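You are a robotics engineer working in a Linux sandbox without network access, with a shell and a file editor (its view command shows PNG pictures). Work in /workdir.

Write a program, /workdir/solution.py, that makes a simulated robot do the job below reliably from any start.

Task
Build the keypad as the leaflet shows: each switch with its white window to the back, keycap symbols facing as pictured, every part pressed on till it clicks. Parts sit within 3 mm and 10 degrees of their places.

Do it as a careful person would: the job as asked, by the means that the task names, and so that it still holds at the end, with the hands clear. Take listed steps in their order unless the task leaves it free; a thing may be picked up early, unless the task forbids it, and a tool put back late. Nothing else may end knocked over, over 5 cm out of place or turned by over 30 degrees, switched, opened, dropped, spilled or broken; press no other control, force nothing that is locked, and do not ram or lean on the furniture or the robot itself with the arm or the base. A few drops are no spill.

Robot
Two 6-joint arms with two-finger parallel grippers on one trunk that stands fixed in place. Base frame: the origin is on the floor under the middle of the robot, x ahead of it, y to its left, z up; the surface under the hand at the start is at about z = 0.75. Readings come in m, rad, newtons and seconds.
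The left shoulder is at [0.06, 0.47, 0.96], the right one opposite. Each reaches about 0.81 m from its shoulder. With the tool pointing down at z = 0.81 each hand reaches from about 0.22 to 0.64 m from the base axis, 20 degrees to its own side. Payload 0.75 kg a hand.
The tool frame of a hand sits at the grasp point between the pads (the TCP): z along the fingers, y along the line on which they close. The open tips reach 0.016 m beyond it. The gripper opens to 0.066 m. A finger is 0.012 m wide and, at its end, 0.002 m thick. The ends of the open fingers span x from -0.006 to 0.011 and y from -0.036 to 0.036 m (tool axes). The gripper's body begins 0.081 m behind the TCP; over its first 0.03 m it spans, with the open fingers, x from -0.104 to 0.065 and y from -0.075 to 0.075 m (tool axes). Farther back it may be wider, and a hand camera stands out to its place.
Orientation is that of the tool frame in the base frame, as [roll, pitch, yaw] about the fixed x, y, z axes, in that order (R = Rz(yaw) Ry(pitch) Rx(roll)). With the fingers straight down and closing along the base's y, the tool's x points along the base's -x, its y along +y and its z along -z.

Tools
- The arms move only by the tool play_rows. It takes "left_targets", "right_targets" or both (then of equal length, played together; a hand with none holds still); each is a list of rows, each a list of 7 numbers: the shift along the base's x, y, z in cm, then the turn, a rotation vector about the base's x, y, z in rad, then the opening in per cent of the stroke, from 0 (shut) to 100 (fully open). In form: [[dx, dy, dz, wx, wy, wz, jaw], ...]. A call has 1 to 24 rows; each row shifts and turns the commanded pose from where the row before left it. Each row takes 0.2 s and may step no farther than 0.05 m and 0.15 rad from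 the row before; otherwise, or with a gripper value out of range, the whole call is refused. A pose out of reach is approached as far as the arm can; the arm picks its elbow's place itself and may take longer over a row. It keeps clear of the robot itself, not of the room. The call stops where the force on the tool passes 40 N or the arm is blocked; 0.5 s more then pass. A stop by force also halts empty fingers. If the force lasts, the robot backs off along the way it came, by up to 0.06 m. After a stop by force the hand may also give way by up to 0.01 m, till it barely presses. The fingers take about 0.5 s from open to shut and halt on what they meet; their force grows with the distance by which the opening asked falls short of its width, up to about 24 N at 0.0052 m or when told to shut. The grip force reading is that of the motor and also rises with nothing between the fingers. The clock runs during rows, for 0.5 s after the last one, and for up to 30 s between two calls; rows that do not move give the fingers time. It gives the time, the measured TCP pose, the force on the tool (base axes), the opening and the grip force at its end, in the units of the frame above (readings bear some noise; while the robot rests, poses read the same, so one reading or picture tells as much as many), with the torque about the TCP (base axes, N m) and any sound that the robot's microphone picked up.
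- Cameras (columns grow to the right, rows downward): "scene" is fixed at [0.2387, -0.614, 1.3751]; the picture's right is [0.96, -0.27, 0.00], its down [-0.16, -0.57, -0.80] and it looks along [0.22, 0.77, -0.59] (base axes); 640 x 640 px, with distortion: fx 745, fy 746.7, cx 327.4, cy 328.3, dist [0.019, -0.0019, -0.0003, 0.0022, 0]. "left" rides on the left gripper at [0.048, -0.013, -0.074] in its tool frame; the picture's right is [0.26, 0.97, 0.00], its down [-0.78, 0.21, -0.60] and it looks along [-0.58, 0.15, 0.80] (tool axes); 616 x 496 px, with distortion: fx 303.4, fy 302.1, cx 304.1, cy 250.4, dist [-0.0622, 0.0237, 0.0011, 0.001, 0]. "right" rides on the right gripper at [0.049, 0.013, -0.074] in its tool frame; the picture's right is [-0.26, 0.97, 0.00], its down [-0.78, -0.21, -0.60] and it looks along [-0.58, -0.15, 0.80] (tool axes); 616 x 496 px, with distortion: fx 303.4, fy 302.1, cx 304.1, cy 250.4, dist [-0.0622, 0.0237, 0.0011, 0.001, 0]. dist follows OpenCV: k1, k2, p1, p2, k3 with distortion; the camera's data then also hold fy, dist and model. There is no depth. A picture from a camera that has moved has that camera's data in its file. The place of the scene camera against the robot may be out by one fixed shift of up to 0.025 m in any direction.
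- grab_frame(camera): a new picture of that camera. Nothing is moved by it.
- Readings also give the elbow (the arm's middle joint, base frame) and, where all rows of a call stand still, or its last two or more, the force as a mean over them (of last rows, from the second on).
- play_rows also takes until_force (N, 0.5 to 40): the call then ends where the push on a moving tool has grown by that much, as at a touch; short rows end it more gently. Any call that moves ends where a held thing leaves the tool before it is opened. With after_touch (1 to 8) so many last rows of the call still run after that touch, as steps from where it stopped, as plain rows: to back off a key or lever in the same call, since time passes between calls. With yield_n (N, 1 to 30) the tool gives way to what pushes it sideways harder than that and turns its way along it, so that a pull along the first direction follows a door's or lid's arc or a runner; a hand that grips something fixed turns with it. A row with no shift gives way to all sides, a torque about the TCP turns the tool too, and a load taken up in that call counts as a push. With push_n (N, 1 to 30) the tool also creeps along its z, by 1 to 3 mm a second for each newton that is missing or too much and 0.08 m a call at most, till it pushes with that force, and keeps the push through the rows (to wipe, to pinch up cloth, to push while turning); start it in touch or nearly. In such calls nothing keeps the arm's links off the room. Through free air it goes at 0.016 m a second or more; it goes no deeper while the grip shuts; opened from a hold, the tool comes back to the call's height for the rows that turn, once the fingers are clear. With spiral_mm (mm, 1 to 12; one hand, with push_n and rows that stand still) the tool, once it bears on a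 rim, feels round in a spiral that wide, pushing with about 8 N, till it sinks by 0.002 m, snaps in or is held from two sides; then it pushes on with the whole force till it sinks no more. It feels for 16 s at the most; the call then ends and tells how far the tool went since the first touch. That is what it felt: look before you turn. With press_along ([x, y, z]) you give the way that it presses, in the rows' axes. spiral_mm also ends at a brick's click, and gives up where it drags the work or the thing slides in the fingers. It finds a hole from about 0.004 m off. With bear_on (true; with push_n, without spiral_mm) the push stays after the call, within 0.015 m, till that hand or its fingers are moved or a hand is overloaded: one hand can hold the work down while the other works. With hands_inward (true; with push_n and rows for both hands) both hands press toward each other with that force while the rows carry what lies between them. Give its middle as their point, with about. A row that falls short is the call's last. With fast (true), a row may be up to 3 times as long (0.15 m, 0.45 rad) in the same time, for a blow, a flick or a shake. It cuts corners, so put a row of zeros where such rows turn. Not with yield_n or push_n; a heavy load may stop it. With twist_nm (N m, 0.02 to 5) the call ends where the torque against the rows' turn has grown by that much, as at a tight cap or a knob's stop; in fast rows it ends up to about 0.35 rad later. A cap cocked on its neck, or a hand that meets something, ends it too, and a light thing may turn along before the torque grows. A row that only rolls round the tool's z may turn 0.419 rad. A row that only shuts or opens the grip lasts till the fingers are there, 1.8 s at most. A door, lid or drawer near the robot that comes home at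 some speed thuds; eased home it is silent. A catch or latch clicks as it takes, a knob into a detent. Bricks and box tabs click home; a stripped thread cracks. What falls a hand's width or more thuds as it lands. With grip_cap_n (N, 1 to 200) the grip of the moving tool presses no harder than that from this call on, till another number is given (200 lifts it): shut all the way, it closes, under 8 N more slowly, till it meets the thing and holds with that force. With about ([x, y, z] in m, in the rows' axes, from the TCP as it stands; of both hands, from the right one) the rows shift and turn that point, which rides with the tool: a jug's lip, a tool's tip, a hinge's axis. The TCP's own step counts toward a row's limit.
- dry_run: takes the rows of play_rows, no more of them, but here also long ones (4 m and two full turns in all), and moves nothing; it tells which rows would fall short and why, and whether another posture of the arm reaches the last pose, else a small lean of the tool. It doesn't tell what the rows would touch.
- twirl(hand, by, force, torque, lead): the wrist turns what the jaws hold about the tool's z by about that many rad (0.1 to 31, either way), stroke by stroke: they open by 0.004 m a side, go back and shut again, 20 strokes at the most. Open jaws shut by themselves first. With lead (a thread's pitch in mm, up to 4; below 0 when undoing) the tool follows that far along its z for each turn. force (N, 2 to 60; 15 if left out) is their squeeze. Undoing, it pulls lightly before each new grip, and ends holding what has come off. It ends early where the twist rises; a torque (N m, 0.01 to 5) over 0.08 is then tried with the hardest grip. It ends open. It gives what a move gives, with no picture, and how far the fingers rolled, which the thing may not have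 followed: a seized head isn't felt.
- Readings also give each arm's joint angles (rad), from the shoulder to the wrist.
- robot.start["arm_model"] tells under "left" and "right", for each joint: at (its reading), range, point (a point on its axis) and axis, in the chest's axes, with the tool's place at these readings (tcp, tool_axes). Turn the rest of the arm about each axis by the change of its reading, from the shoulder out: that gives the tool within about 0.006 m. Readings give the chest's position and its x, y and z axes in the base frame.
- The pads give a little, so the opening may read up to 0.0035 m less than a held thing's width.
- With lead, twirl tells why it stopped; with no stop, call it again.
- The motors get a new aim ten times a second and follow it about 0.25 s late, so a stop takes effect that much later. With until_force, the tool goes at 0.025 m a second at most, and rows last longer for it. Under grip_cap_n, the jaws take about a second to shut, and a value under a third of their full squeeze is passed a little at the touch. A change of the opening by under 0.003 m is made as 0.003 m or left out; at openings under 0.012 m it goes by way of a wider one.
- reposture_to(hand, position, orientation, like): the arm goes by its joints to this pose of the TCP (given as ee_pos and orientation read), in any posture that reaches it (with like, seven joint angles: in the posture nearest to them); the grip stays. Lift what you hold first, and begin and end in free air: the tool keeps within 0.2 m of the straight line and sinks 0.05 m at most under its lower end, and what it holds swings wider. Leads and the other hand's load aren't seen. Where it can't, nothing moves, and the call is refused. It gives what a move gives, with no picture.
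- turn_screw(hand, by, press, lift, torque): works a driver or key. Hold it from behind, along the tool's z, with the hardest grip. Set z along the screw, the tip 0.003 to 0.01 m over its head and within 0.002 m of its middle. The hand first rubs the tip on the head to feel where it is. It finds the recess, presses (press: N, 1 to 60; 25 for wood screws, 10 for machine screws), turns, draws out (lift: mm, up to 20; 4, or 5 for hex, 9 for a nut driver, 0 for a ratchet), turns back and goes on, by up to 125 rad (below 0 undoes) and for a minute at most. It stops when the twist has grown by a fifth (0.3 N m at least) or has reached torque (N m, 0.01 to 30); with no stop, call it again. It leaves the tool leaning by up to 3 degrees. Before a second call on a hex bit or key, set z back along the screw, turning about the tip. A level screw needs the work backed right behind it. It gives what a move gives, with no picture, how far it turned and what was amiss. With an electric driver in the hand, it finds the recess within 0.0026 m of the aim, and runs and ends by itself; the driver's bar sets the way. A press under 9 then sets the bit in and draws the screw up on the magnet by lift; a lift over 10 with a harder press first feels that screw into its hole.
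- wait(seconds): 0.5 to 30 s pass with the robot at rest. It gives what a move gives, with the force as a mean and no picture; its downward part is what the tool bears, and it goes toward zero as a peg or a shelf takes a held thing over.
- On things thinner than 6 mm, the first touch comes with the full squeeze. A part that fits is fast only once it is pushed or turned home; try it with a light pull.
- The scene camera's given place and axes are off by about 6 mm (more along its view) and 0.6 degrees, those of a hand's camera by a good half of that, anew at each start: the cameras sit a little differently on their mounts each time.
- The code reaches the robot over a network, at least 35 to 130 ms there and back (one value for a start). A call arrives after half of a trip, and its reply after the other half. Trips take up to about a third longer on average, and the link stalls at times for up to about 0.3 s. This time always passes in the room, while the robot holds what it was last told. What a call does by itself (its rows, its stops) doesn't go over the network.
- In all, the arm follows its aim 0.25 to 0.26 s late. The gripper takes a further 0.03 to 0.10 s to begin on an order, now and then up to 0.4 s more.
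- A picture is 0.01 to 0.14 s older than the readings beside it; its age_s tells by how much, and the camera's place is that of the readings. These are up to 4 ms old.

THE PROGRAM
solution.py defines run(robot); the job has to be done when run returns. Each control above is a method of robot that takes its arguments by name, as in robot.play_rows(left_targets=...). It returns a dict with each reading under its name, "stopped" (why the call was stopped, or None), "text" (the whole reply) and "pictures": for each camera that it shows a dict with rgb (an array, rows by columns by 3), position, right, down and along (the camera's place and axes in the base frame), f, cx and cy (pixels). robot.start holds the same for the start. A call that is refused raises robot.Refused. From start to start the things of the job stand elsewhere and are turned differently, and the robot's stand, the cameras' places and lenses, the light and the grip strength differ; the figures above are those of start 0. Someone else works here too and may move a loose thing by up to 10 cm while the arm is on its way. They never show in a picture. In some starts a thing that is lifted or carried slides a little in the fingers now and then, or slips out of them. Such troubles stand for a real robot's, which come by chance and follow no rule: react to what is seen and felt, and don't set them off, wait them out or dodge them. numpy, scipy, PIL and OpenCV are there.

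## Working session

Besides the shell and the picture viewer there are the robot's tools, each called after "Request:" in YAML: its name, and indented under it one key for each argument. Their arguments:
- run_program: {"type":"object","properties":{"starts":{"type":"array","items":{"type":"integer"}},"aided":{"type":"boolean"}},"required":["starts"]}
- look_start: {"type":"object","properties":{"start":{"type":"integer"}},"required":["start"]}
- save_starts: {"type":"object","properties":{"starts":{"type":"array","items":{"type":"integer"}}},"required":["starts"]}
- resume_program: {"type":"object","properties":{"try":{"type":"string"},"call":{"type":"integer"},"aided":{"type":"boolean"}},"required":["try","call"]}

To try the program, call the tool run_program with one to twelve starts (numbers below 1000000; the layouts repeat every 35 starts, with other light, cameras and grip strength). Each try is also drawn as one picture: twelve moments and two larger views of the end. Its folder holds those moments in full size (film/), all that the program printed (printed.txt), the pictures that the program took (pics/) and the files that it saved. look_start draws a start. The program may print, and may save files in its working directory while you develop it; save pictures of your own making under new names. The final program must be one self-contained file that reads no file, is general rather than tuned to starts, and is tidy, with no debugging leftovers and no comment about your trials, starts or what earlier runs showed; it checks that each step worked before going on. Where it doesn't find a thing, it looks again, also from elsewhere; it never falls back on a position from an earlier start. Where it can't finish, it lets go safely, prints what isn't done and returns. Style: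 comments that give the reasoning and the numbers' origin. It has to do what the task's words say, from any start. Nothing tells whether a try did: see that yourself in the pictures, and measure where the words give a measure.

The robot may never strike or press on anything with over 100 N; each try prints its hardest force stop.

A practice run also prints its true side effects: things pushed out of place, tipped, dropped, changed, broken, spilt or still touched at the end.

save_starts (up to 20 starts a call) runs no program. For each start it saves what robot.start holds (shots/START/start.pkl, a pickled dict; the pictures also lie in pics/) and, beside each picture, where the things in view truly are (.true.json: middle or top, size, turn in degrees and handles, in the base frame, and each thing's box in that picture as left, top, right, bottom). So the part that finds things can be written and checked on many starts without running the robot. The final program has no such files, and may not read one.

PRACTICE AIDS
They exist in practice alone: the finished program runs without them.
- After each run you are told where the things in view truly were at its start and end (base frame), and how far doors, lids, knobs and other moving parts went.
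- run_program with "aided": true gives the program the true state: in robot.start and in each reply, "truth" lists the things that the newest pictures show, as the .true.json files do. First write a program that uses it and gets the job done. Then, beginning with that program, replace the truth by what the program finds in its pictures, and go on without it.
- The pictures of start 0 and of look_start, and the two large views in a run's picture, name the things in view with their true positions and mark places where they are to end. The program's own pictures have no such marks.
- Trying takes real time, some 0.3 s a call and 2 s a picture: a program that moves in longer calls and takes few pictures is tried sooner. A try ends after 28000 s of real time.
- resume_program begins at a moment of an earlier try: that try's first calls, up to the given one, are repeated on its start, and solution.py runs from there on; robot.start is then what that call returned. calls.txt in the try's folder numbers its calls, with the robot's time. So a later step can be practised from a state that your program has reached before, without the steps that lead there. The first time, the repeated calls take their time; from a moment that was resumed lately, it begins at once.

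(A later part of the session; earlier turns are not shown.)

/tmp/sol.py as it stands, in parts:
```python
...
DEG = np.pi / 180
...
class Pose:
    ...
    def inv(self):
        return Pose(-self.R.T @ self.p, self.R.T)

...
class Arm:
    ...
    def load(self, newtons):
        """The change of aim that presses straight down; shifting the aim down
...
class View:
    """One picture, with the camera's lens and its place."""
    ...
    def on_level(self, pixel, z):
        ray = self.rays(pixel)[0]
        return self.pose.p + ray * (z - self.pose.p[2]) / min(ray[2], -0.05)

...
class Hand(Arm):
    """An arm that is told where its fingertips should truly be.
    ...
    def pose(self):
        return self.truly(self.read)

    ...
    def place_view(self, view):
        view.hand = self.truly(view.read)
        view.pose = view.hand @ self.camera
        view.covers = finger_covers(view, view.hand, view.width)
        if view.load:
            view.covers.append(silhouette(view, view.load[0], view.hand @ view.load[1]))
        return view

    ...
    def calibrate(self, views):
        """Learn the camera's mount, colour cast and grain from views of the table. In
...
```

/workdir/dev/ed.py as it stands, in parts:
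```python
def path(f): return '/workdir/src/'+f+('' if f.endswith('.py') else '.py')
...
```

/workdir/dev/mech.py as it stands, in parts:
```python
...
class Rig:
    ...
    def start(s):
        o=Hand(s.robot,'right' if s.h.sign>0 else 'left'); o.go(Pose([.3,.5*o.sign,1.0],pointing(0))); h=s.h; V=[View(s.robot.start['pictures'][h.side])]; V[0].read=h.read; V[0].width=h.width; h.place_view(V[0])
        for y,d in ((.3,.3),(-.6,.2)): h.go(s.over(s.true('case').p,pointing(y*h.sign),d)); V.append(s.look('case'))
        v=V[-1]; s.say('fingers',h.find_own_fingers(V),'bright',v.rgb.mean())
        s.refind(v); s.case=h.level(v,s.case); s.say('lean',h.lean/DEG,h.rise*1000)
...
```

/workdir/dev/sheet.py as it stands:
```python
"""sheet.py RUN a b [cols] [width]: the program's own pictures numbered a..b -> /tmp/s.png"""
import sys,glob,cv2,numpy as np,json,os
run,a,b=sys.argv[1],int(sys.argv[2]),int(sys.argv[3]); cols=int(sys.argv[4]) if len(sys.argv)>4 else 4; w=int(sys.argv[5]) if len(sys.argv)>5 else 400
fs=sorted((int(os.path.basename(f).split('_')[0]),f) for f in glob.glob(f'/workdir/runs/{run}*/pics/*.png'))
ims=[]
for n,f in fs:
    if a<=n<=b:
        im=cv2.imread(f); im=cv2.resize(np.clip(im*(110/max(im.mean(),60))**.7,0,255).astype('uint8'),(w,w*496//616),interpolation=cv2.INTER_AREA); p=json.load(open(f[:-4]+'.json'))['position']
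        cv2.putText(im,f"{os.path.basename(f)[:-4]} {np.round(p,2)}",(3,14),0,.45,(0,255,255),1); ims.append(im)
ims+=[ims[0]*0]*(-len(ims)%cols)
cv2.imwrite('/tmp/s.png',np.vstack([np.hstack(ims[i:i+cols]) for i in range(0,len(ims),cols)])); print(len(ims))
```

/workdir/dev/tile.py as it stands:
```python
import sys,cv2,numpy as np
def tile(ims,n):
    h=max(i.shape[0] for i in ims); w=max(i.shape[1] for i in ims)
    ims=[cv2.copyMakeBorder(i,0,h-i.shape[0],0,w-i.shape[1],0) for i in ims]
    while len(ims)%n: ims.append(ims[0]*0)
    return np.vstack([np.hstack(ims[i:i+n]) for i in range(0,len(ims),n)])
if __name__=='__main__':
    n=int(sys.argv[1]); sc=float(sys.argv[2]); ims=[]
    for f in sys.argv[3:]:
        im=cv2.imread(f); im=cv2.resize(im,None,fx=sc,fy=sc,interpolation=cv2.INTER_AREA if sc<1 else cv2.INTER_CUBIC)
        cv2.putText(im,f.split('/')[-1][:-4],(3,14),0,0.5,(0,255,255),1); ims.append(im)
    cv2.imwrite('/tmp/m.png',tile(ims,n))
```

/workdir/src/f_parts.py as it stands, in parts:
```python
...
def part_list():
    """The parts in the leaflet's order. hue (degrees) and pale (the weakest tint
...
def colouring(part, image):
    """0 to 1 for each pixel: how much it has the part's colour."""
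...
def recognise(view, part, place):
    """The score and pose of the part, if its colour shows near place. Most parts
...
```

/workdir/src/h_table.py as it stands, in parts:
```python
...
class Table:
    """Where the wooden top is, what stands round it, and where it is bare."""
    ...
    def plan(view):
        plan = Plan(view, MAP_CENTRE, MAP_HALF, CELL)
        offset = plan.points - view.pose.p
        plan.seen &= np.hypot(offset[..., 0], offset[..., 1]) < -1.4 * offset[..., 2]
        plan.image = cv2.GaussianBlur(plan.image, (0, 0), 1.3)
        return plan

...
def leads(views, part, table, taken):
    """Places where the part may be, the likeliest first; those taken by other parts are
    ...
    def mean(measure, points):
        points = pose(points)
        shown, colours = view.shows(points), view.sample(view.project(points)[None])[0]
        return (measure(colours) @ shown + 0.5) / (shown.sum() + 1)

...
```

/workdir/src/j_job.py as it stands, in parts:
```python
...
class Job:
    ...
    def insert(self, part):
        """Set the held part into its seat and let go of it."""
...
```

Request:
run_program:
  starts: [199,200,201,202,203,204,205,206,207,208]

```text
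start 199: the program ran to its end; ended at 586 s after 421 calls; force stops 0; side effects: none; picture: runs/056_start199/film.png
truly, at the start (base frame, m): keypad case middle [0.483, -0.071, 0.767], turned 80.0 degrees; blue key switch middle [0.54, -0.204, 0.759], turned 59.0 degrees; orange key switch middle [0.514, 0.032, 0.759], turned -38.0 degrees; purple key switch middle [0.323, -0.043, 0.759], turned -65.0 degrees; yellow keycap middle [0.346, 0.005, 0.755], turned 127.0 degrees; green keycap middle [0.491, -0.221, 0.764], turned 103.0 degrees; red keycap middle [0.402, 0.12, 0.764], turned 118.0 degrees; volume knob middle [0.38, -0.076, 0.758], turned -91.0 degrees; switch rack middle [0.448, 0.128, 0.755], turned -107.0 degrees; keycap rack middle [0.429, -0.241, 0.755], turned -85.0 degrees; yellow power lead middle [0.283, 0.397, 0.752]; red patch lead middle [0.385, 0.397, 0.754]; fuse middle [0.457, -0.403, 0.77], turned -90.0 degrees; preamp valve middle [0.527, -0.403, 0.789], turned -90.0 degrees; jack plug middle [0.355, 0.489, 0.757], turned 0.0 degrees; fuse cap middle [0.457, -0.455, 0.78], turned -90.0 degrees
truly, at the end (base frame, m): keypad case middle [0.357, -0.136, 0.767], turned -178.0 degrees; blue key switch middle [0.395, -0.134, 0.773], turned -178.0 degrees; orange key switch middle [0.376, -0.135, 0.773], turned -178.0 degrees; yellow keycap middle [0.395, -0.134, 0.784], turned -178.0 degrees; green keycap middle [0.376, -0.135, 0.784], turned -177.0 degrees; red keycap middle [0.357, -0.136, 0.784], turned -178.0 degrees; volume knob middle [0.321, -0.137, 0.782], turned -153.0 degrees; power plug middle [0.313, 0.512, 0.755], turned 0.0 degrees; jack plug middle [0.355, 0.489, 0.757], turned 0.0 degrees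; yellow power lead middle [0.283, 0.397, 0.752]; jack plug middle [0.415, 0.489, 0.757], turned 0.0 degrees; pilot lamp lens middle [0.457, -0.507, 0.778], turned -90.0 degrees; fuse cap middle [0.457, -0.455, 0.78], turned -90.0 degrees; red patch lead middle [0.385, 0.397, 0.754]; fuse middle [0.457, -0.403, 0.77], turned -90.0 degrees; pedalboard middle [0.52, 0.57, 0.797], turned -90.0 degrees
Setback: the case is no longer there
Setback: the orange switch does not go in
The keypad is built.

start 200: the program ran to its end; ended at 607 s after 404 calls; force stops 0; side effects: none; picture: runs/056_start200/film.png
truly, at the start (base frame, m): keypad case middle [0.459, -0.06, 0.767], turned -90.0 degrees; blue key switch middle [0.356, -0.101, 0.759], turned 9.0 degrees; orange key switch middle [0.428, 0.224, 0.759], turned -112.0 degrees; purple key switch middle [0.523, -0.024, 0.759], turned 132.0 degrees; yellow keycap middle [0.541, -0.095, 0.755], turned 78.0 degrees; green keycap middle [0.269, -0.294, 0.755], turned -17.0 degrees; red keycap middle [0.551, -0.274, 0.755], turned 83.0 degrees; volume knob middle [0.308, 0.003, 0.758], turned -175.0 degrees; keycap rack middle [0.449, -0.22, 0.755], turned -90.0 degrees; switch rack middle [0.449, 0.1, 0.755], turned -90.0 degrees; fuse middle [0.457, -0.403, 0.77], turned -90.0 degrees; preamp valve middle [0.527, -0.403, 0.789], turned -90.0 degrees; fuse cap middle [0.457, -0.455, 0.78], turned -90.0 degrees; power valve middle [0.599, -0.403, 0.8], turned -90.0 degrees; valve rack middle [0.527, -0.455, 0.76], turned -90.0 degrees; red patch lead middle [0.385, 0.397, 0.754]
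truly, at the end (base frame, m): keypad case middle [0.269, -0.149, 0.767], turned 155.0 degrees; blue key switch middle [0.304, -0.165, 0.773], turned 155.0 degrees; orange key switch middle [0.286, -0.157, 0.773], turned 155.0 degrees; purple key switch middle [0.269, -0.149, 0.773], turned 154.0 degrees; yellow keycap middle [0.304, -0.165, 0.784], turned 155.0 degrees; green keycap middle [0.286, -0.157, 0.784], turned 155.0 degrees; red keycap middle [0.269, -0.149, 0.784], turned 155.0 degrees; volume knob middle [0.237, -0.134, 0.782], turned 92.0 degrees; power plug middle [0.313, 0.512, 0.755], turned 0.0 degrees; jack plug middle [0.355, 0.489, 0.757], turned 0.0 degrees; pilot lamp lens middle [0.457, -0.507, 0.778], turned -90.0 degrees; fuse cap middle [0.457, -0.455, 0.78], turned -90.0 degrees; yellow power lead middle [0.283, 0.397, 0.752]; jack plug middle [0.415, 0.489, 0.757], turned 0.0 degrees; red patch lead middle [0.385, 0.397, 0.754]; fuse middle [0.457, -0.403, 0.77], turned -90.0 degrees
Setback: a finger lands on something beside the yellow cap
The keypad is built.

start 201: the program ran to its end; ended at 717 s after 484 calls; force stops 0; side effects: valve jewel was pushed out of place; picture: runs/056_start201/film.png
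truly, at the start (base frame, m): keypad case middle [0.468, 0.079, 0.767], turned 28.0 degrees; blue key switch middle [0.327, 0.179, 0.759], turned -160.0 degrees; orange key switch middle [0.569, 0.34, 0.759], turned -103.0 degrees; purple key switch middle [0.364, 0.138, 0.759], turned 142.0 degrees; yellow keycap middle [0.59, 0.1, 0.755], turned -98.0 degrees; green keycap middle [0.598, -0.086, 0.755], turned 72.0 degrees; red keycap middle [0.288, -0.013, 0.755], turned 96.0 degrees; volume knob middle [0.35, -0.001, 0.758], turned 95.0 degrees; keycap rack middle [0.499, -0.07, 0.755], turned -90.0 degrees; switch rack middle [0.499, 0.25, 0.755], turned -90.0 degrees; fuse middle [0.507, -0.253, 0.77], turned -90.0 degrees; preamp valve middle [0.577, -0.253, 0.789], turned -90.0 degrees; preamp valve middle [0.577, -0.305, 0.789], turned -90.0 degrees; power valve middle [0.649, -0.253, 0.8], turned -90.0 degrees; pilot lamp lens middle [0.507, -0.357, 0.778], turned -90.0 degrees; valve rack middle [0.577, -0.305, 0.76], turned -90.0 degrees
truly, at the end (base frame, m): keypad case middle [0.507, 0.38, 0.767], turned 21.0 degrees; blue key switch middle [0.472, 0.366, 0.773], turned 22.0 degrees; orange key switch middle [0.489, 0.373, 0.773], turned 22.0 degrees; purple key switch middle [0.507, 0.38, 0.773], turned 22.0 degrees; yellow keycap middle [0.472, 0.366, 0.784], turned 22.0 degrees; green keycap middle [0.489, 0.373, 0.784], turned 21.0 degrees; red keycap middle [0.507, 0.38, 0.784], turned 22.0 degrees; volume knob middle [0.54, 0.393, 0.782], turned -175.0 degrees; red patch lead middle [0.435, 0.547, 0.754]; amplifier chassis middle [0.567, -0.59, 0.815], turned -90.0 degrees; fuse cap middle [0.507, -0.305, 0.78], turned -90.0 degrees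; preamp valve middle [0.577, -0.357, 0.789], turned -90.0 degrees; fuse middle [0.507, -0.253, 0.77], turned -90.0 degrees; pedalboard middle [0.57, 0.72, 0.797], turned -90.0 degrees; preamp valve middle [0.577, -0.305, 0.789], turned -90.0 degrees; switch rack middle [0.499, 0.25, 0.755], turned -90.0 degrees
Setback: the green cap is no longer there
Setback: the green cap lies otherwise than it seemed
Setback: stopped in row 5 (left hand): the held thing left the tool; the commanded pose is now the measured one
Setback: stopped in row 13 (left hand): the held thing left the tool; the commanded pose is now the measured one
The keypad is built.

start 202: the program ran to its end; ended at 857 s after 583 calls; force stops 0; side effects: none; picture: runs/056_start202/film.png
truly, at the start (base frame, m): keypad case middle [0.507, -0.224, 0.767], turned 9.0 degrees; blue key switch middle [0.365, -0.038, 0.759], turned 13.0 degrees; orange key switch middle [0.322, 0.145, 0.759], turned 85.0 degrees; purple key switch middle [0.471, 0.113, 0.759], turned -34.0 degrees; yellow keycap middle [0.639, -0.121, 0.755], turned 158.0 degrees; green keycap middle [0.449, 0.049, 0.755], turned 48.0 degrees; red keycap middle [0.412, 0.103, 0.755], turned 38.0 degrees; volume knob middle [0.447, -0.027, 0.758], turned -44.0 degrees; fuse middle [0.457, -0.303, 0.77], turned -90.0 degrees; preamp valve middle [0.527, -0.303, 0.789], turned -90.0 degrees; fuse cap middle [0.457, -0.355, 0.78], turned -90.0 degrees; preamp valve middle [0.527, -0.355, 0.789], turned -90.0 degrees; switch rack middle [0.449, 0.2, 0.755], turned -90.0 degrees; keycap rack middle [0.449, -0.12, 0.755], turned -90.0 degrees; power valve middle [0.599, -0.303, 0.8], turned -90.0 degrees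; pilot lamp lens middle [0.457, -0.407, 0.778], turned -90.0 degrees
truly, at the end (base frame, m): keypad case middle [0.503, -0.226, 0.767], turned 9.0 degrees; blue key switch middle [0.465, -0.231, 0.773], turned 9.0 degrees; orange key switch middle [0.484, -0.228, 0.773], turned 9.0 degrees; purple key switch middle [0.503, -0.226, 0.773], turned 9.0 degrees; yellow keycap middle [0.465, -0.231, 0.784], turned 9.0 degrees; green keycap middle [0.484, -0.228, 0.784], turned 9.0 degrees; red keycap middle [0.503, -0.226, 0.784], turned 9.0 degrees; volume knob middle [0.538, -0.22, 0.782], turned 24.0 degrees; yellow power lead middle [0.283, 0.497, 0.752]; red patch lead middle [0.385, 0.497, 0.754]; pilot lamp lens middle [0.457, -0.407, 0.778], turned -90.0 degrees; fuse cap middle [0.457, -0.355, 0.78], turned -90.0 degrees; preamp valve middle [0.527, -0.407, 0.789], turned -90.0 degrees; pedalboard middle [0.52, 0.67, 0.797], turned -90.0 degrees; amplifier chassis middle [0.517, -0.64, 0.815], turned -90.0 degrees; preamp valve middle [0.527, -0.355, 0.789], turned -90.0 degrees
Setback: the orange switch is no longer there
Setback: stopped in row 14 (right hand): the held thing left the tool; the commanded pose is now the measured one
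Setback: stopped in row 3 (right hand): the held thing left the tool; the commanded pose is now the measured one
Setback: the green cap is not seen to be home
The keypad is built.

start 203: the program ran to its end; ended at 529 s after 385 calls; force stops 0; side effects: none; picture: runs/056_start203/film.png
truly, at the start (base frame, m): keypad case middle [0.35, -0.052, 0.767], turned 144.0 degrees; blue key switch middle [0.363, -0.152, 0.759], turned 153.0 degrees; orange key switch middle [0.312, 0.09, 0.759], turned -21.0 degrees; purple key switch middle [0.543, -0.055, 0.759], turned 59.0 degrees; yellow keycap middle [0.447, -0.106, 0.755], turned -47.0 degrees; green keycap middle [0.606, -0.274, 0.755], turned -20.0 degrees; red keycap middle [0.547, -0.157, 0.755], turned -57.0 degrees; volume knob middle [0.33, -0.209, 0.758], turned -100.0 degrees; switch rack middle [0.449, 0.1, 0.755], turned -90.0 degrees; keycap rack middle [0.449, -0.22, 0.755], turned -90.0 degrees; preamp valve middle [0.527, -0.403, 0.789], turned -90.0 degrees; fuse cap middle [0.457, -0.455, 0.78], turned -90.0 degrees; red patch lead middle [0.385, 0.397, 0.754]; yellow power lead middle [0.283, 0.397, 0.752]; power valve middle [0.599, -0.403, 0.8], turned -90.0 degrees; pilot lamp lens middle [0.457, -0.507, 0.778], turned -90.0 degrees
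truly, at the end (base frame, m): keypad case middle [0.348, -0.055, 0.767], turned 144.0 degrees; blue key switch middle [0.379, -0.077, 0.773], turned 144.0 degrees; orange key switch middle [0.364, -0.066, 0.773], turned 144.0 degrees; purple key switch middle [0.348, -0.055, 0.773], turned 145.0 degrees; yellow keycap middle [0.379, -0.077, 0.784], turned 145.0 degrees; green keycap middle [0.364, -0.066, 0.784], turned 144.0 degrees; red keycap middle [0.348, -0.055, 0.784], turned 144.0 degrees; volume knob middle [0.319, -0.034, 0.782], turned -19.0 degrees; yellow power lead middle [0.283, 0.397, 0.752]; pilot lamp lens middle [0.457, -0.507, 0.778], turned -90.0 degrees; fuse cap middle [0.457, -0.455, 0.78], turned -90.0 degrees; red patch lead middle [0.385, 0.397, 0.754]; pedalboard middle [0.52, 0.57, 0.797], turned -90.0 degrees; fuse middle [0.457, -0.403, 0.77], turned -90.0 degrees; preamp valve middle [0.527, -0.507, 0.789], turned -90.0 degrees; preamp valve middle [0.527, -0.455, 0.789], turned -90.0 degrees
The keypad is built.

start 204: the program ran to its end; ended at 408 s after 320 calls; force stops 0; side effects: none; picture: runs/056_start204/film.png
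truly, at the start (base frame, m): keypad case middle [0.419, 0.061, 0.767], turned 76.0 degrees; blue key switch middle [0.313, 0.044, 0.759], turned 99.0 degrees; orange key switch middle [0.324, 0.133, 0.759], turned -20.0 degrees; purple key switch middle [0.272, 0.019, 0.759], turned 144.0 degrees; yellow keycap middle [0.502, 0.121, 0.755], turned 115.0 degrees; green keycap middle [0.417, 0.241, 0.764], turned 69.0 degrees; red keycap middle [0.361, 0.173, 0.755], turned -45.0 degrees; volume knob middle [0.266, -0.068, 0.758], turned -122.0 degrees; switch rack middle [0.395, 0.267, 0.755], turned -83.0 degrees; keycap rack middle [0.399, -0.07, 0.755], turned -90.0 degrees; red patch lead middle [0.335, 0.547, 0.754]; yellow power lead middle [0.233, 0.547, 0.752]; fuse middle [0.407, -0.253, 0.77], turned -90.0 degrees; jack plug middle [0.365, 0.639, 0.757], turned 0.0 degrees; jack plug middle [0.305, 0.639, 0.757], turned 0.0 degrees; fuse cap middle [0.407, -0.305, 0.78], turned -90.0 degrees
truly, at the end (base frame, m): keypad case middle [0.285, 0.096, 0.767], turned 137.0 degrees; purple key switch middle [0.285, 0.096, 0.773], turned 137.0 degrees; yellow keycap middle [0.313, 0.07, 0.784], turned 138.0 degrees; green keycap middle [0.299, 0.083, 0.784], turned 138.0 degrees; red keycap middle [0.285, 0.096, 0.784], turned 138.0 degrees; volume knob middle [0.258, 0.12, 0.782], turned -27.0 degrees; red patch lead middle [0.335, 0.547, 0.754]; yellow power lead middle [0.233, 0.547, 0.752]; amplifier chassis middle [0.467, -0.59, 0.815], turned -90.0 degrees; pilot lamp lens middle [0.407, -0.357, 0.778], turned -90.0 degrees; fuse cap middle [0.407, -0.305, 0.78], turned -90.0 degrees; pedalboard middle [0.47, 0.72, 0.797], turned -90.0 degrees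; preamp valve middle [0.477, -0.305, 0.789], turned -90.0 degrees; switch rack middle [0.395, 0.267, 0.755], turned -83.0 degrees; power valve middle [0.549, -0.357, 0.8], turned -90.0 degrees; fuse middle [0.407, -0.253, 0.77], turned -90.0 degrees
The keypad is built.

start 205: the program ran to its end; ended at 540 s after 388 calls; force stops 0; side effects: none; picture: runs/056_start205/film.png
truly, at the start (base frame, m): keypad case middle [0.477, 0.079, 0.767], turned 5.0 degrees; blue key switch middle [0.276, 0.097, 0.759], turned -140.0 degrees; orange key switch middle [0.358, 0.009, 0.759], turned -108.0 degrees; purple key switch middle [0.404, -0.05, 0.759], turned -101.0 degrees; yellow keycap middle [0.456, -0.023, 0.755], turned 5.0 degrees; green keycap middle [0.371, 0.088, 0.755], turned 129.0 degrees; red keycap middle [0.318, 0.21, 0.755], turned 133.0 degrees; volume knob middle [0.402, -0.137, 0.767], turned 145.0 degrees; switch rack middle [0.449, 0.2, 0.755], turned -90.0 degrees; keycap rack middle [0.425, -0.149, 0.755], turned -95.0 degrees; red patch lead middle [0.385, 0.497, 0.754]; leaflet middle [0.655, 0.153, 0.883], turned -91.0 degrees; yellow power lead middle [0.283, 0.497, 0.752]; jack plug middle [0.355, 0.589, 0.757], turned 0.0 degrees; jack plug middle [0.415, 0.589, 0.757], turned 0.0 degrees; preamp valve middle [0.527, -0.303, 0.789], turned -90.0 degrees
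truly, at the end (base frame, m): keypad case middle [0.301, -0.031, 0.767], turned 137.0 degrees; blue key switch middle [0.329, -0.057, 0.773], turned 137.0 degrees; yellow keycap middle [0.329, -0.057, 0.784], turned 138.0 degrees; green keycap middle [0.315, -0.044, 0.784], turned 138.0 degrees; red keycap middle [0.301, -0.031, 0.784], turned 137.0 degrees; volume knob middle [0.275, -0.006, 0.782], turned -136.0 degrees; yellow power lead middle [0.283, 0.497, 0.752]; red patch lead middle [0.385, 0.497, 0.754]; pilot lamp lens middle [0.457, -0.407, 0.778], turned -90.0 degrees; fuse cap middle [0.457, -0.355, 0.78], turned -90.0 degrees; preamp valve middle [0.527, -0.407, 0.789], turned -90.0 degrees; amplifier chassis middle [0.517, -0.64, 0.815], turned -90.0 degrees; preamp valve middle [0.527, -0.355, 0.789], turned -90.0 degrees; fuse middle [0.457, -0.303, 0.77], turned -90.0 degrees; pedalboard middle [0.52, 0.67, 0.797], turned -90.0 degrees; valve rack middle [0.527, -0.355, 0.76], turned -90.0 degrees
The keypad is built.

start 206: the program ran to its end; ended at 554 s after 399 calls; force stops 0; side effects: none; picture: runs/056_start206/film.png
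truly, at the start (base frame, m): keypad case middle [0.426, -0.015, 0.767], turned 176.0 degrees; blue key switch middle [0.333, 0.271, 0.759], turned -162.0 degrees; orange key switch middle [0.302, 0.196, 0.759], turned 103.0 degrees; purple key switch middle [0.522, -0.034, 0.759], turned -44.0 degrees; yellow keycap middle [0.518, 0.04, 0.755], turned 110.0 degrees; green keycap middle [0.537, -0.106, 0.755], turned 106.0 degrees; red keycap middle [0.411, -0.159, 0.764], turned -30.0 degrees; volume knob middle [0.436, 0.074, 0.758], turned 51.0 degrees; switch rack middle [0.449, 0.2, 0.755], turned -90.0 degrees; keycap rack middle [0.386, -0.134, 0.755], turned -97.0 degrees; fuse middle [0.457, -0.303, 0.77], turned -90.0 degrees; leaflet middle [0.692, 0.018, 0.883], turned -99.0 degrees; preamp valve middle [0.527, -0.303, 0.789], turned -90.0 degrees; preamp valve middle [0.527, -0.355, 0.789], turned -90.0 degrees; pilot lamp lens middle [0.457, -0.407, 0.778], turned -90.0 degrees; power valve middle [0.599, -0.303, 0.8], turned -90.0 degrees
truly, at the end (base frame, m): keypad case middle [0.436, 0.352, 0.767], turned 25.0 degrees; yellow keycap middle [0.402, 0.336, 0.784], turned 25.0 degrees; green keycap middle [0.419, 0.344, 0.784], turned 25.0 degrees; red keycap middle [0.437, 0.352, 0.784], turned 25.0 degrees; volume knob middle [0.469, 0.367, 0.782], turned 111.0 degrees; yellow power lead middle [0.283, 0.497, 0.752]; red patch lead middle [0.385, 0.497, 0.754]; jack plug middle [0.415, 0.589, 0.757], turned 0.0 degrees; pilot lamp lens middle [0.457, -0.407, 0.778], turned -90.0 degrees; fuse cap middle [0.457, -0.355, 0.78], turned -90.0 degrees; preamp valve middle [0.527, -0.407, 0.789], turned -90.0 degrees; pedalboard middle [0.52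, 0.67, 0.797], turned -90.0 degrees; amplifier chassis middle [0.517, -0.64, 0.815], turned -90.0 degrees; preamp valve middle [0.527, -0.355, 0.789], turned -90.0 degrees; fuse middle [0.457, -0.303, 0.77], turned -90.0 degrees; valve rack middle [0.527, -0.355, 0.76], turned -90.0 degrees
The keypad is built.

start 207: the program ran to its end; ended at 576 s after 412 calls; force stops 0; side effects: none; picture: runs/056_start207/film.png
truly, at the start (base frame, m): keypad case middle [0.468, 0.122, 0.767], turned -13.0 degrees; blue key switch middle [0.316, 0.218, 0.759], turned 146.0 degrees; orange key switch middle [0.6, 0.282, 0.759], turned 163.0 degrees; purple key switch middle [0.364, 0.059, 0.759], turned 178.0 degrees; yellow keycap middle [0.495, -0.022, 0.755], turned 136.0 degrees; green keycap middle [0.616, 0.166, 0.755], turned 114.0 degrees; red keycap middle [0.313, -0.079, 0.764], turned -157.0 degrees; volume knob middle [0.435, 0.211, 0.767], turned -60.0 degrees; keycap rack middle [0.376, -0.063, 0.755], turned -72.0 degrees; switch rack middle [0.499, 0.25, 0.755], turned -90.0 degrees; fuse middle [0.507, -0.253, 0.77], turned -90.0 degrees; yellow power lead middle [0.333, 0.547, 0.752]; preamp valve middle [0.577, -0.253, 0.789], turned -90.0 degrees; red patch lead middle [0.435, 0.547, 0.754]
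truly, at the end (base frame, m): keypad case middle [0.486, 0.38, 0.767], turned -158.0 degrees; purple key switch middle [0.486, 0.379, 0.773], turned -158.0 degrees; yellow keycap middle [0.521, 0.394, 0.784], turned -158.0 degrees; green keycap middle [0.504, 0.387, 0.784], turned -159.0 degrees; red keycap middle [0.486, 0.379, 0.784], turned -158.0 degrees; volume knob middle [0.453, 0.366, 0.782], turned -10.0 degrees; yellow power lead middle [0.333, 0.547, 0.752]; red patch lead middle [0.435, 0.547, 0.754]; jack plug middle [0.405, 0.639, 0.757], turned 0.0 degrees; pilot lamp lens middle [0.507, -0.357, 0.778], turned -90.0 degrees; amplifier chassis middle [0.567, -0.59, 0.815], turned -90.0 degrees; fuse cap middle [0.507, -0.305, 0.78], turned -90.0 degrees; preamp valve middle [0.577, -0.357, 0.789], turned -90.0 degrees; pedalboard middle [0.57, 0.72, 0.797], turned -90.0 degrees; fuse middle [0.507, -0.253, 0.77], turned -90.0 degrees; preamp valve middle [0.577, -0.305, 0.789], turned -90.0 degrees
Setback: the green cap was not gripped
Setback: the red cap is no longer there
The keypad is built.

start 208: the program ran to its end; ended at 586 s after 418 calls; force stops 0; side effects: none; picture: runs/056_start208/film.png
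truly, at the start (base frame, m): keypad case middle [0.451, 0.174, 0.767], turned -54.0 degrees; blue key switch middle [0.572, 0.164, 0.759], turned -156.0 degrees; orange key switch middle [0.361, 0.116, 0.759], turned -102.0 degrees; purple key switch middle [0.445, 0.082, 0.759], turned 131.0 degrees; yellow keycap middle [0.305, 0.118, 0.755], turned -8.0 degrees; green keycap middle [0.626, -0.073, 0.755], turned -61.0 degrees; red keycap middle [0.555, -0.042, 0.755], turned -42.0 degrees; volume knob middle [0.555, 0.104, 0.758], turned -127.0 degrees; switch rack middle [0.449, 0.3, 0.755], turned -90.0 degrees; keycap rack middle [0.449, -0.02, 0.755], turned -90.0 degrees; red patch lead middle [0.385, 0.597, 0.754]; fuse middle [0.457, -0.203, 0.77], turned -90.0 degrees; yellow power lead middle [0.283, 0.597, 0.752]; leaflet middle [0.696, 0.216, 0.883], turned -90.0 degrees; preamp valve middle [0.527, -0.203, 0.789], turned -90.0 degrees; jack plug middle [0.415, 0.689, 0.757], turned 0.0 degrees
truly, at the end (base frame, m): keypad case middle [0.444, 0.177, 0.767], turned -54.0 degrees; yellow keycap middle [0.422, 0.208, 0.784], turned -54.0 degrees; green keycap middle [0.433, 0.193, 0.784], turned -54.0 degrees; red keycap middle [0.445, 0.177, 0.784], turned -54.0 degrees; volume knob middle [0.466, 0.148, 0.782], turned -10.0 degrees; yellow power lead middle [0.283, 0.597, 0.752]; red patch lead middle [0.385, 0.597, 0.754]; amplifier chassis middle [0.517, -0.54, 0.815], turned -90.0 degrees; pilot lamp lens middle [0.457, -0.307, 0.778], turned -90.0 degrees; switch rack middle [0.449, 0.3, 0.755], turned -90.0 degrees; preamp valve middle [0.527, -0.307, 0.789], turned -90.0 degrees; fuse cap middle [0.457, -0.255, 0.78], turned -90.0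 degrees; preamp valve middle [0.527, -0.255, 0.789], turned -90.0 degrees; pedalboard middle [0.52, 0.77, 0.797], turned -90.0 degrees; power valve middle [0.599, -0.307, 0.8], turned -90.0 degrees; fuse middle [0.457, -0.203, 0.77], turned -90.0 degrees
The keypad is built.
```

```bash
cd /workdir && cp /tmp/s.png /tmp/y191.png; python - <<'E'
import glob,os,json
o=[]
for f in sorted(glob.glob('runs/056_start201/pics/*.json'),key=lambda f:int(os.path.basename(f).split('_')[0])):
    n=os.path.basename(f)[:-5]
    if 'true' in n: continue
    p=json.load(open(f))['position']
    if p[1]<-0.17: o.append(f"{n[:5]}({p[0]:.2f},{p[1]:.2f},{p[2]:.2f})")
print(*o)
E
cat src/h_table.py | sed -n 95,223p
```

```text
018_r(0.30,-0.29,1.07) 021_r(0.35,-0.28,1.04) 272_r(0.53,-0.28,0.91) 274_r(0.46,-0.32,0.94) 276_r(0.57,-0.29,0.86) 278_r(0.55,-0.30,0.83) 288_r(0.49,-0.26,0.89) 290_r(0.57,-0.33,0.94) 293_r(0.48,-0.29,0.88) 295_r(0.48,-0.30,0.85) 342_r(0.31,-0.32,1.07) 344_r(0.37,-0.32,1.05)
        masks = [masks[0] | dark, dark]
    masks = [cv2.morphologyEx(mask * free, cv2.MORPH_CLOSE, np.ones((3, 3))) for mask in masks]
    contours = [cv2.findContours(mask, cv2.RETR_EXTERNAL, cv2.CHAIN_APPROX_SIMPLE)[0]
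                for mask in masks]
    found = []
    for contour in itertools.chain(*contours):
        centre, sides, _ = cv2.minAreaRect(contour)
        place = view.on_level(centre, TABLE + 0.012)
        # A dropped part may have rolled on to the grey bench at either side. The nearest
        # things there that look like parts are 0.1 from the edge.
        aside = 0 < table.at(table.off, place) < 0.06 and 0.25 < place[0] < table.leaflet
        if min(sides) < 3 or not (aside or table.at(table.top, place)):
            continue
        pixel = ((place - view.pose.p) @ view.pose.R[:, 2]) / view.focal[0]
        misfit = np.log((np.array(sides) + 1) * pixel / (part.width + MM))
        around = view.project(place + disc(50, -8, sides=24) * MM)
        around = around[view.inside(around)].astype(int)[:, ::-1]
        shown = free[tuple(around.T)]
        support = 0.3 if aside else (ground[tuple(around.T)] @ shown + 1) / (shown.sum() + 2)
        merit = support * np.exp(-0.5 * misfit @ misfit / 0.3 ** 2)
        if merit > 0.05:
            found.append((merit, place))
    return distinct(found, 5 * MM)


def leads(views, part, table, taken):
    """Places where the part may be, the likeliest first; those taken by other parts are
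    unlikely. A drawing on the leaflet lands on another place of the table from every
    view, so it finds no support."""
    found = [sightings(view, part, table) for view in views]
    ranked = []
    for _, place in itertools.chain(*found):
        near = [max([merit for merit, other in some if norm(other - place) < 0.018], default=0)
                for some in found]
        merit = sum(near) / (1 + sum(view.shows(place) for view in views))
        ranked.append((merit * (0.1 if any(norm(place - p) < 0.012 for p in taken) else 1), place))
    leads.last = distinct(ranked, 0.02)  #DEV
    return [place for _, place in distinct(ranked, 0.02)[:3]]


def case_sightings(view, centre, half, count):
    """Level poses at which the edges in the picture run like the case's outline and
    its three holes. Directions are taken twice over, so that their sign drops out."""
    cell = 1.5 * MM
    plan = Plan(view, np.r_[centre[:2], TABLE + CASE_HEIGHT], half, cell)
    shade = np.log(plan.image + 12)
    gx, gy = cv2.Sobel(shade, -1, 0, 1) / 8, cv2.Sobel(shade, -1, 1, 0) / 8
    xx, yy, xy = (gx * gx).sum(2), (gy * gy).sum(2), (gx * gy).sum(2)
    cos, sin = (cv2.GaussianBlur(f / (xx + yy + 0.05 ** 2) * plan.seen, (0, 0), 1.3)
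                for f in (xx - yy, 2 * xy))
    marks = []
    for corners, weight in [(ring(119, 53, 0), 1)] + [(ring(15, 15, 0, x=x), 2.5) for x in KEY_X]:
        for a, b in zip(corners, np.roll(corners, 1, 0)):
            sign = 1 if a[0] == b[0] else -1
            marks += [(x, y, weight * sign) for x, y, _ in np.linspace(a, b, int(norm(a - b)))]
    marks, match = np.array(marks), []
    for yaw in np.arange(0, 360, 5) * DEG:
        cells = np.round(marks[:, :2] @ rot_z(yaw)[:2, :2].T * MM / cell).astype(int) + 46
        kernel = np.zeros((93, 93), np.float32)
        np.add.at(kernel, tuple(cells.T), marks[:, 2] / np.abs(marks[:, 2]).sum())
        field = (cos * np.cos(2 * yaw) + sin * np.sin(2 * yaw)).astype(np.float32)
        match.append(cv2.filter2D(field, -1, kernel, borderType=cv2.BORDER_CONSTANT))
    match, found = np.array(match), []
    for _ in range(count):
        k, i, j = np.unravel_index(match.argmax(), match.shape)
        found.append(Pose(plan.place([i, j]), rot_z(k * 5 * DEG)))
        match[np.arange(k - 3, k + 4) % 72, max(i - 6, 0):i + 7, max(j - 6, 0):j + 7] = -1
    return found


def case_score(view, case, pose, edges):
    """The share of its edges, marked down where the top shows wood (a rack has edges much
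    like the case) or the parts in it lack their colours (it looks alike end for end)."""
    def mean(measure, points):
        points = pose(points)
        shown, colours = view.shows(points), view.sample(view.project(points)[None])[0]
        return (measure(colours) @ shown + 0.5) / (shown.sum() + 1)

    rim = np.vstack([np.linspace([-52, y, 0], [52, y, 0], 12) for y in (-19, 19)]) * MM
    topmost = {part.seat.p[0]: part for part in case.fitted}.values()
    colours = [mean(lambda image: colouring(part, image), part.seat(ring(11, 11, 4.9) * MM))
               for part in topmost]
    return (edges * min(1, 1.4 - mean(wooden, rim)) * min(1, 0.7 + view.shows(pose(rim)).mean())
            * min(1, 0.5 + np.mean(colours or 1)))


def fit_case(view, case, starts, shift, turn, reaches):
    group = case.group()
    fits = [fit(view, group, start, [shift] * 3 + [turn] * 3, None, reaches) for start in starts]
    return best((case_score(view, case, pose, edges), pose) for pose, edges in fits)


def shunt_case(view, case, pose, shifts):
    """The best of level fits shifted lengthwise (mm); the row of keys has so many
    crosswise edges that a fit easily catches on the wrong ones."""
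    level = Pose(view.on_level(view.project(pose.p), TABLE + CASE_HEIGHT), rot_z(pose.yaw))
    return fit_case(view, case, [level @ Pose([shift * MM, 0, 0]) for shift in shifts],
                    3 * MM, 1.5 * DEG, (2.5, 1.5, 1, 0.8))


def find_case(view, case, centre, half):
    """The score and pose of the case, with the parts in it, within half of centre."""
    starts = case_sightings(view, centre, half + 0.065, 4)
    if case.fitted:
        starts += [start @ Pose(R=rot_z(np.pi)) for start in starts[:2]] + [case.pose]
    result = fit_case(view, case, starts, 0.015, 4 * DEG, (6, 4, 3, 2, 1.2, 0.8))
    if not case.fitted:
        return result
    return best([result, shunt_case(view, case, result[1], range(-18, 19, 3))])


def follow_case(view, case):
    """The score and pose of the case, within some millimetres of where it was."""
    start = case.pose if case.pose.tilt > 4 * DEG else Pose(case.pose.p, rot_z(case.pose.yaw))
    result = fit_case(view, case, [start, slide(view, case.group(), start, 13 * MM)],
                      5 * MM, 2 * DEG, (4, 3, 2, 1.2, 0.8))
    if result[0] > 0.62:
        return result
    return best([result, shunt_case(view, case, result[1], (-6, -4, -2, 0, 2, 4, 6))])


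def case_leads(views, case, table):
    found = [find_case(view, case, view.on_level(view.centre - [0, 110], TABLE), 0.17)
             for view in views]
    case_leads.last = found  #DEV
    # It may overhang the top's edge, and hide it.
    places = [(score, np.r_[pose.p[:2], TABLE + CASE_HEIGHT]) for score, pose in found
              if table.at(table.off, pose.p) < 0.05]
    return [place for _, place in distinct(places, 0.04)[:3]]
```

View /tmp/s.png

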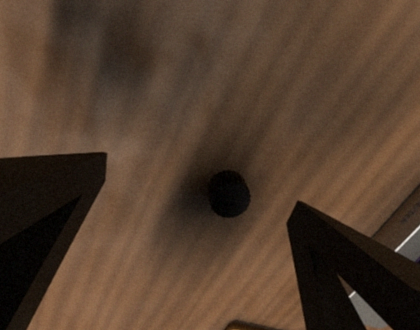

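```bash
cd /workdir && python dev/sheet.py 056_start201 262 296 5 300 && cp /tmp/s.png /tmp/a.png && python dev/sheet.py 055_start191 296 322 5 300 && python -c "
import cv2,numpy as np
a=cv2.imread('/tmp/a.png'); b=cv2.imread('/tmp/s.png'); cv2.imwrite('/tmp/s.png',np.vstack([a,b[:241]]))"; sed -n 1,94p src/h_table.py
```

```text
15
10
from f_parts import *  #DEV
# --------------------------------------------------------------- the table

# The map covers all that the arms reach, in cells of 2 mm.
MAP_CENTRE, MAP_HALF, CELL = np.array([0.42, 0.03, TABLE]), 0.46, 2 * MM


def distance_from(mask):
    return cv2.distanceTransform((~mask).astype(np.uint8), cv2.DIST_L2, 5) * CELL


class Table:
    """Where the wooden top is, what stands round it, and where it is bare."""

    def __init__(self, views):
        plans = [self.plan(view) for view in views]
        self.points = plans[0].points
        x = self.points[..., 0]
        # What stands hides wood in some views but never shows it in a wrong place.
        wood = np.any([plan.seen & (wooden(plan.image) > 0.5) for plan in plans], 0)
        wood = distance_from(distance_from(~wood) > 7 * MM) < 8 * MM
        _, labels, stats, _ = cv2.connectedComponentsWithStats(wood.astype(np.uint8))
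        top = labels == 1 + stats[1:, cv2.CC_STAT_AREA].argmax()
        # Closing over 4 cm takes in whatever lies on the top or at its edge.
        outside = np.pad((distance_from(top) > 0.04)[1:-1, 1:-1], 1, constant_values=True)
        self.top = distance_from(outside) > 0.04
        middle = np.abs(self.points[0, :, 1] - 0.05) < 0.15
        self.leaflet = np.percentile(np.where(self.top, x, 0).max(0)[middle], 30)
        # The leaflet leans back by 15 degrees. Its neighbours on the bench stand up
        # to 0.11 high, and from 0.2 in front of it.
        self.off = distance_from(self.top)
        beyond = np.minimum(self.off / np.tan(15 * DEG), 0.28)
        self.around = np.where(x > self.leaflet, beyond,
                               np.minimum(beyond, 0.11) * (x > self.leaflet - 0.2))
        self.bare, self.yellow = np.zeros_like(self.top), np.zeros_like(self.top)
        for plan in plans:
            self.note(plan)
        # A thin strip of the trunk mirrors the wood, so the edge is taken from wide places.
        self.front = np.median(np.where(self.room > 0.015, x, 1).min(0)[middle]) - 0.015

    @staticmethod
    def plan(view):
        plan = Plan(view, MAP_CENTRE, MAP_HALF, CELL)
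        offset = plan.points - view.pose.p
        plan.seen &= np.hypot(offset[..., 0], offset[..., 1]) < -1.4 * offset[..., 2]
        plan.image = cv2.GaussianBlur(plan.image, (0, 0), 1.3)
        return plan

    def note(self, plan):
        """Bare is what looks like wood and has no edge but the thin streaks of its grain."""
        shade = np.log(plan.image + 12)
        slope = np.hypot(cv2.Sobel(shade, -1, 1, 0), cv2.Sobel(shade, -1, 0, 1)).max(2) / 8
        seen = distance_from(~plan.seen) > 3 * CELL
        # The racks are of a yellower wood, with a hue of 60 against the table's 52.
        rack = tints(cv2.GaussianBlur(plan.image, (0, 0), 2))[0] > 56.5
        marked = ((wooden(plan.image) < 0.5) | (slope > 0.04) | rack).astype(np.float32)
        self.bare[seen] = (self.top & (cv2.GaussianBlur(marked, (0, 0), 2) < 0.45))[seen]
        self.yellow[seen] = (rack & (wooden(plan.image) > 0.5))[seen]
        # The blur round the yellow cap has that hue too, but is far smaller than a rack.
        _, labels, stats, _ = cv2.connectedComponentsWithStats(self.yellow.astype(np.uint8))
        self.racks = self.yellow & (stats[:, cv2.CC_STAT_AREA] > 0.04 ** 2 / CELL ** 2)[labels]
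        self.room = distance_from(~self.bare)
        # Things on the top are under 0.026 high; 0.008 is a margin.
        self.height = self.around + np.where(self.room > 0.01, 0.008, 0.026)

    def at(self, layer, points):
        cells = np.round((np.asarray(points)[..., :2] - self.points[0, 0, :2]) / CELL).astype(int)
        cells = np.clip(cells, 0, len(layer) - 1)
        return layer[cells[..., 0], cells[..., 1]]


def distinct(found, gap):
    """Pairs of (merit, place), the best first, without those within gap of a better one."""
    chosen = []
    for merit, place in sorted(found, key=lambda pair: -pair[0]):
        if all(norm(place - other) > gap for _, other in chosen):
            chosen.append((merit, place))
    return chosen


def sightings(view, part, table):
    """Blobs of the part's colour and size on the table, as (merit, place)."""
    image = cv2.GaussianBlur(view.image, (0, 0), 0.8)
    free = np.ones(image.shape[:2], np.uint8)
    for cover in view.covers:
        paint(free, cover, 0)
    free = cv2.erode(free, np.ones((5, 5)))
    masks, ground = [colouring(part, image) > 0.5], wooden(image)
    if part.hue is None:
        # Unless it glares, the knob is far darker than what lies round it. That alone
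        # tells it from the case, on which it may have fallen.
        bright = image.mean(2).clip(0, 255).astype(np.uint8)
        dark = bright < 0.45 * cv2.medianBlur(bright, 75)
        ground = np.maximum(ground, 0.5 * masks[0] * ~dark)
```

View /tmp/s.png

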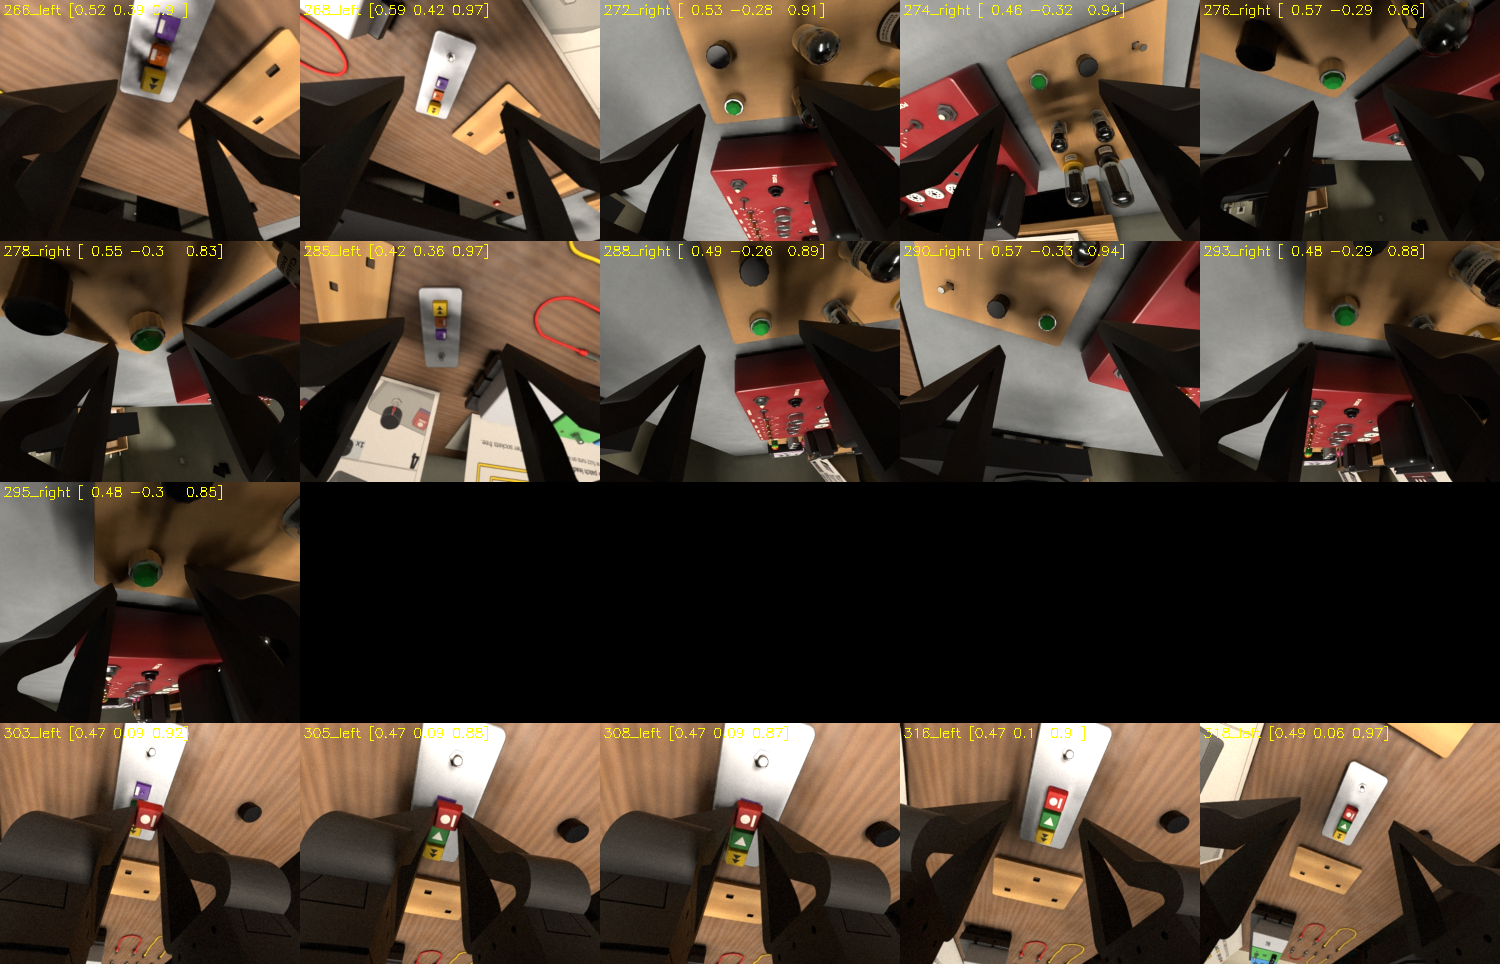

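```bash
cd /workdir && cat > dev/own.py <<'E'
"""Views from an unaided try's own pictures."""
import sys,json,os; sys.path.insert(0,'/workdir/dev')
from data import *
from j_job import *
class R: start=pickle.load(open('/workdir/shots/0/start.pkl','rb'))
def own(run,count=10,extra=()):
    fs=sorted(glob.glob(f'/workdir/runs/{run}/pics/*.png'),key=lambda f:int(os.path.basename(f).split('_')[0]))[3:]
    H={s:Hand(R,s) for s in('left','right')}
    def view(f):
        h=H['left' if 'left' in os.path.basename(f) else 'right']
        v=View(dict(json.load(open(f[:-3]+'json')),rgb=cv2.imread(f)[:,:,::-1]*h.gains))
        v.read,v.width,v.load=v.pose@h.camera_in_tool.inv(),.066,None; return h,h.place_view(v)
    S=[view(f) for f in fs[:count]]
    for h in H.values(): h.calibrate([v for g,v in S if g is h])
    return [h.place_view(v) for h,v in S],[view(f)[1] for f in fs if int(os.path.basename(f).split('_')[0]) in extra]
if __name__=='__main__':
    V,X=own('056_start201',10,(272,274,276,278,288,290,293,295)); t=Table(V); p=part_list()[4]
    leads(V,p,t,[]); print([(round(m,2),(q*1000).round().tolist()) for m,q in leads.last[:4]],t.leaflet)
    for v in X:
        m=colouring(p,v.image)>.5; ys,xs=np.nonzero(m[:300]); s,q=recognise(v,p,v.on_level([np.median(xs),np.median(ys)],.762)); print(round(s,2),q and (round(q.tilt/DEG),round(q.p[2]*1000)),end=' | ')
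    P=[t.plan(v) for v in V]; mean=sum(pl.image*pl.seen[...,None] for pl in P)/np.maximum(sum(pl.seen*1. for pl in P),1)[...,None]
    im=np.ascontiguousarray(np.clip(mean[...,::-1]*1.3,0,255).astype('uint8')); cv2.drawContours(im,cv2.findContours(t.top.astype('uint8'),0,1)[0],-1,(0,255,0),1)
    cv2.imwrite('/tmp/m.png',im[::-1,::-1])
E
python dev/own.py
```

```text
[(np.float64(0.36), [602.0, -51.0, 762.0]), (np.float64(0.28), [588.0, -76.0, 762.0]), (np.float64(0.01), [543.0, -28.0, 762.0])] 0.6659999999999999
0.98 (45, 763) | 1.07 (50, 761) | 0.98 (36, 766) | 0.82 (47, 764) | 1.09 (43, 764) | 1.03 (105, 761) | 1.05 (41, 766) | 1.08 (179, 759) | 
```

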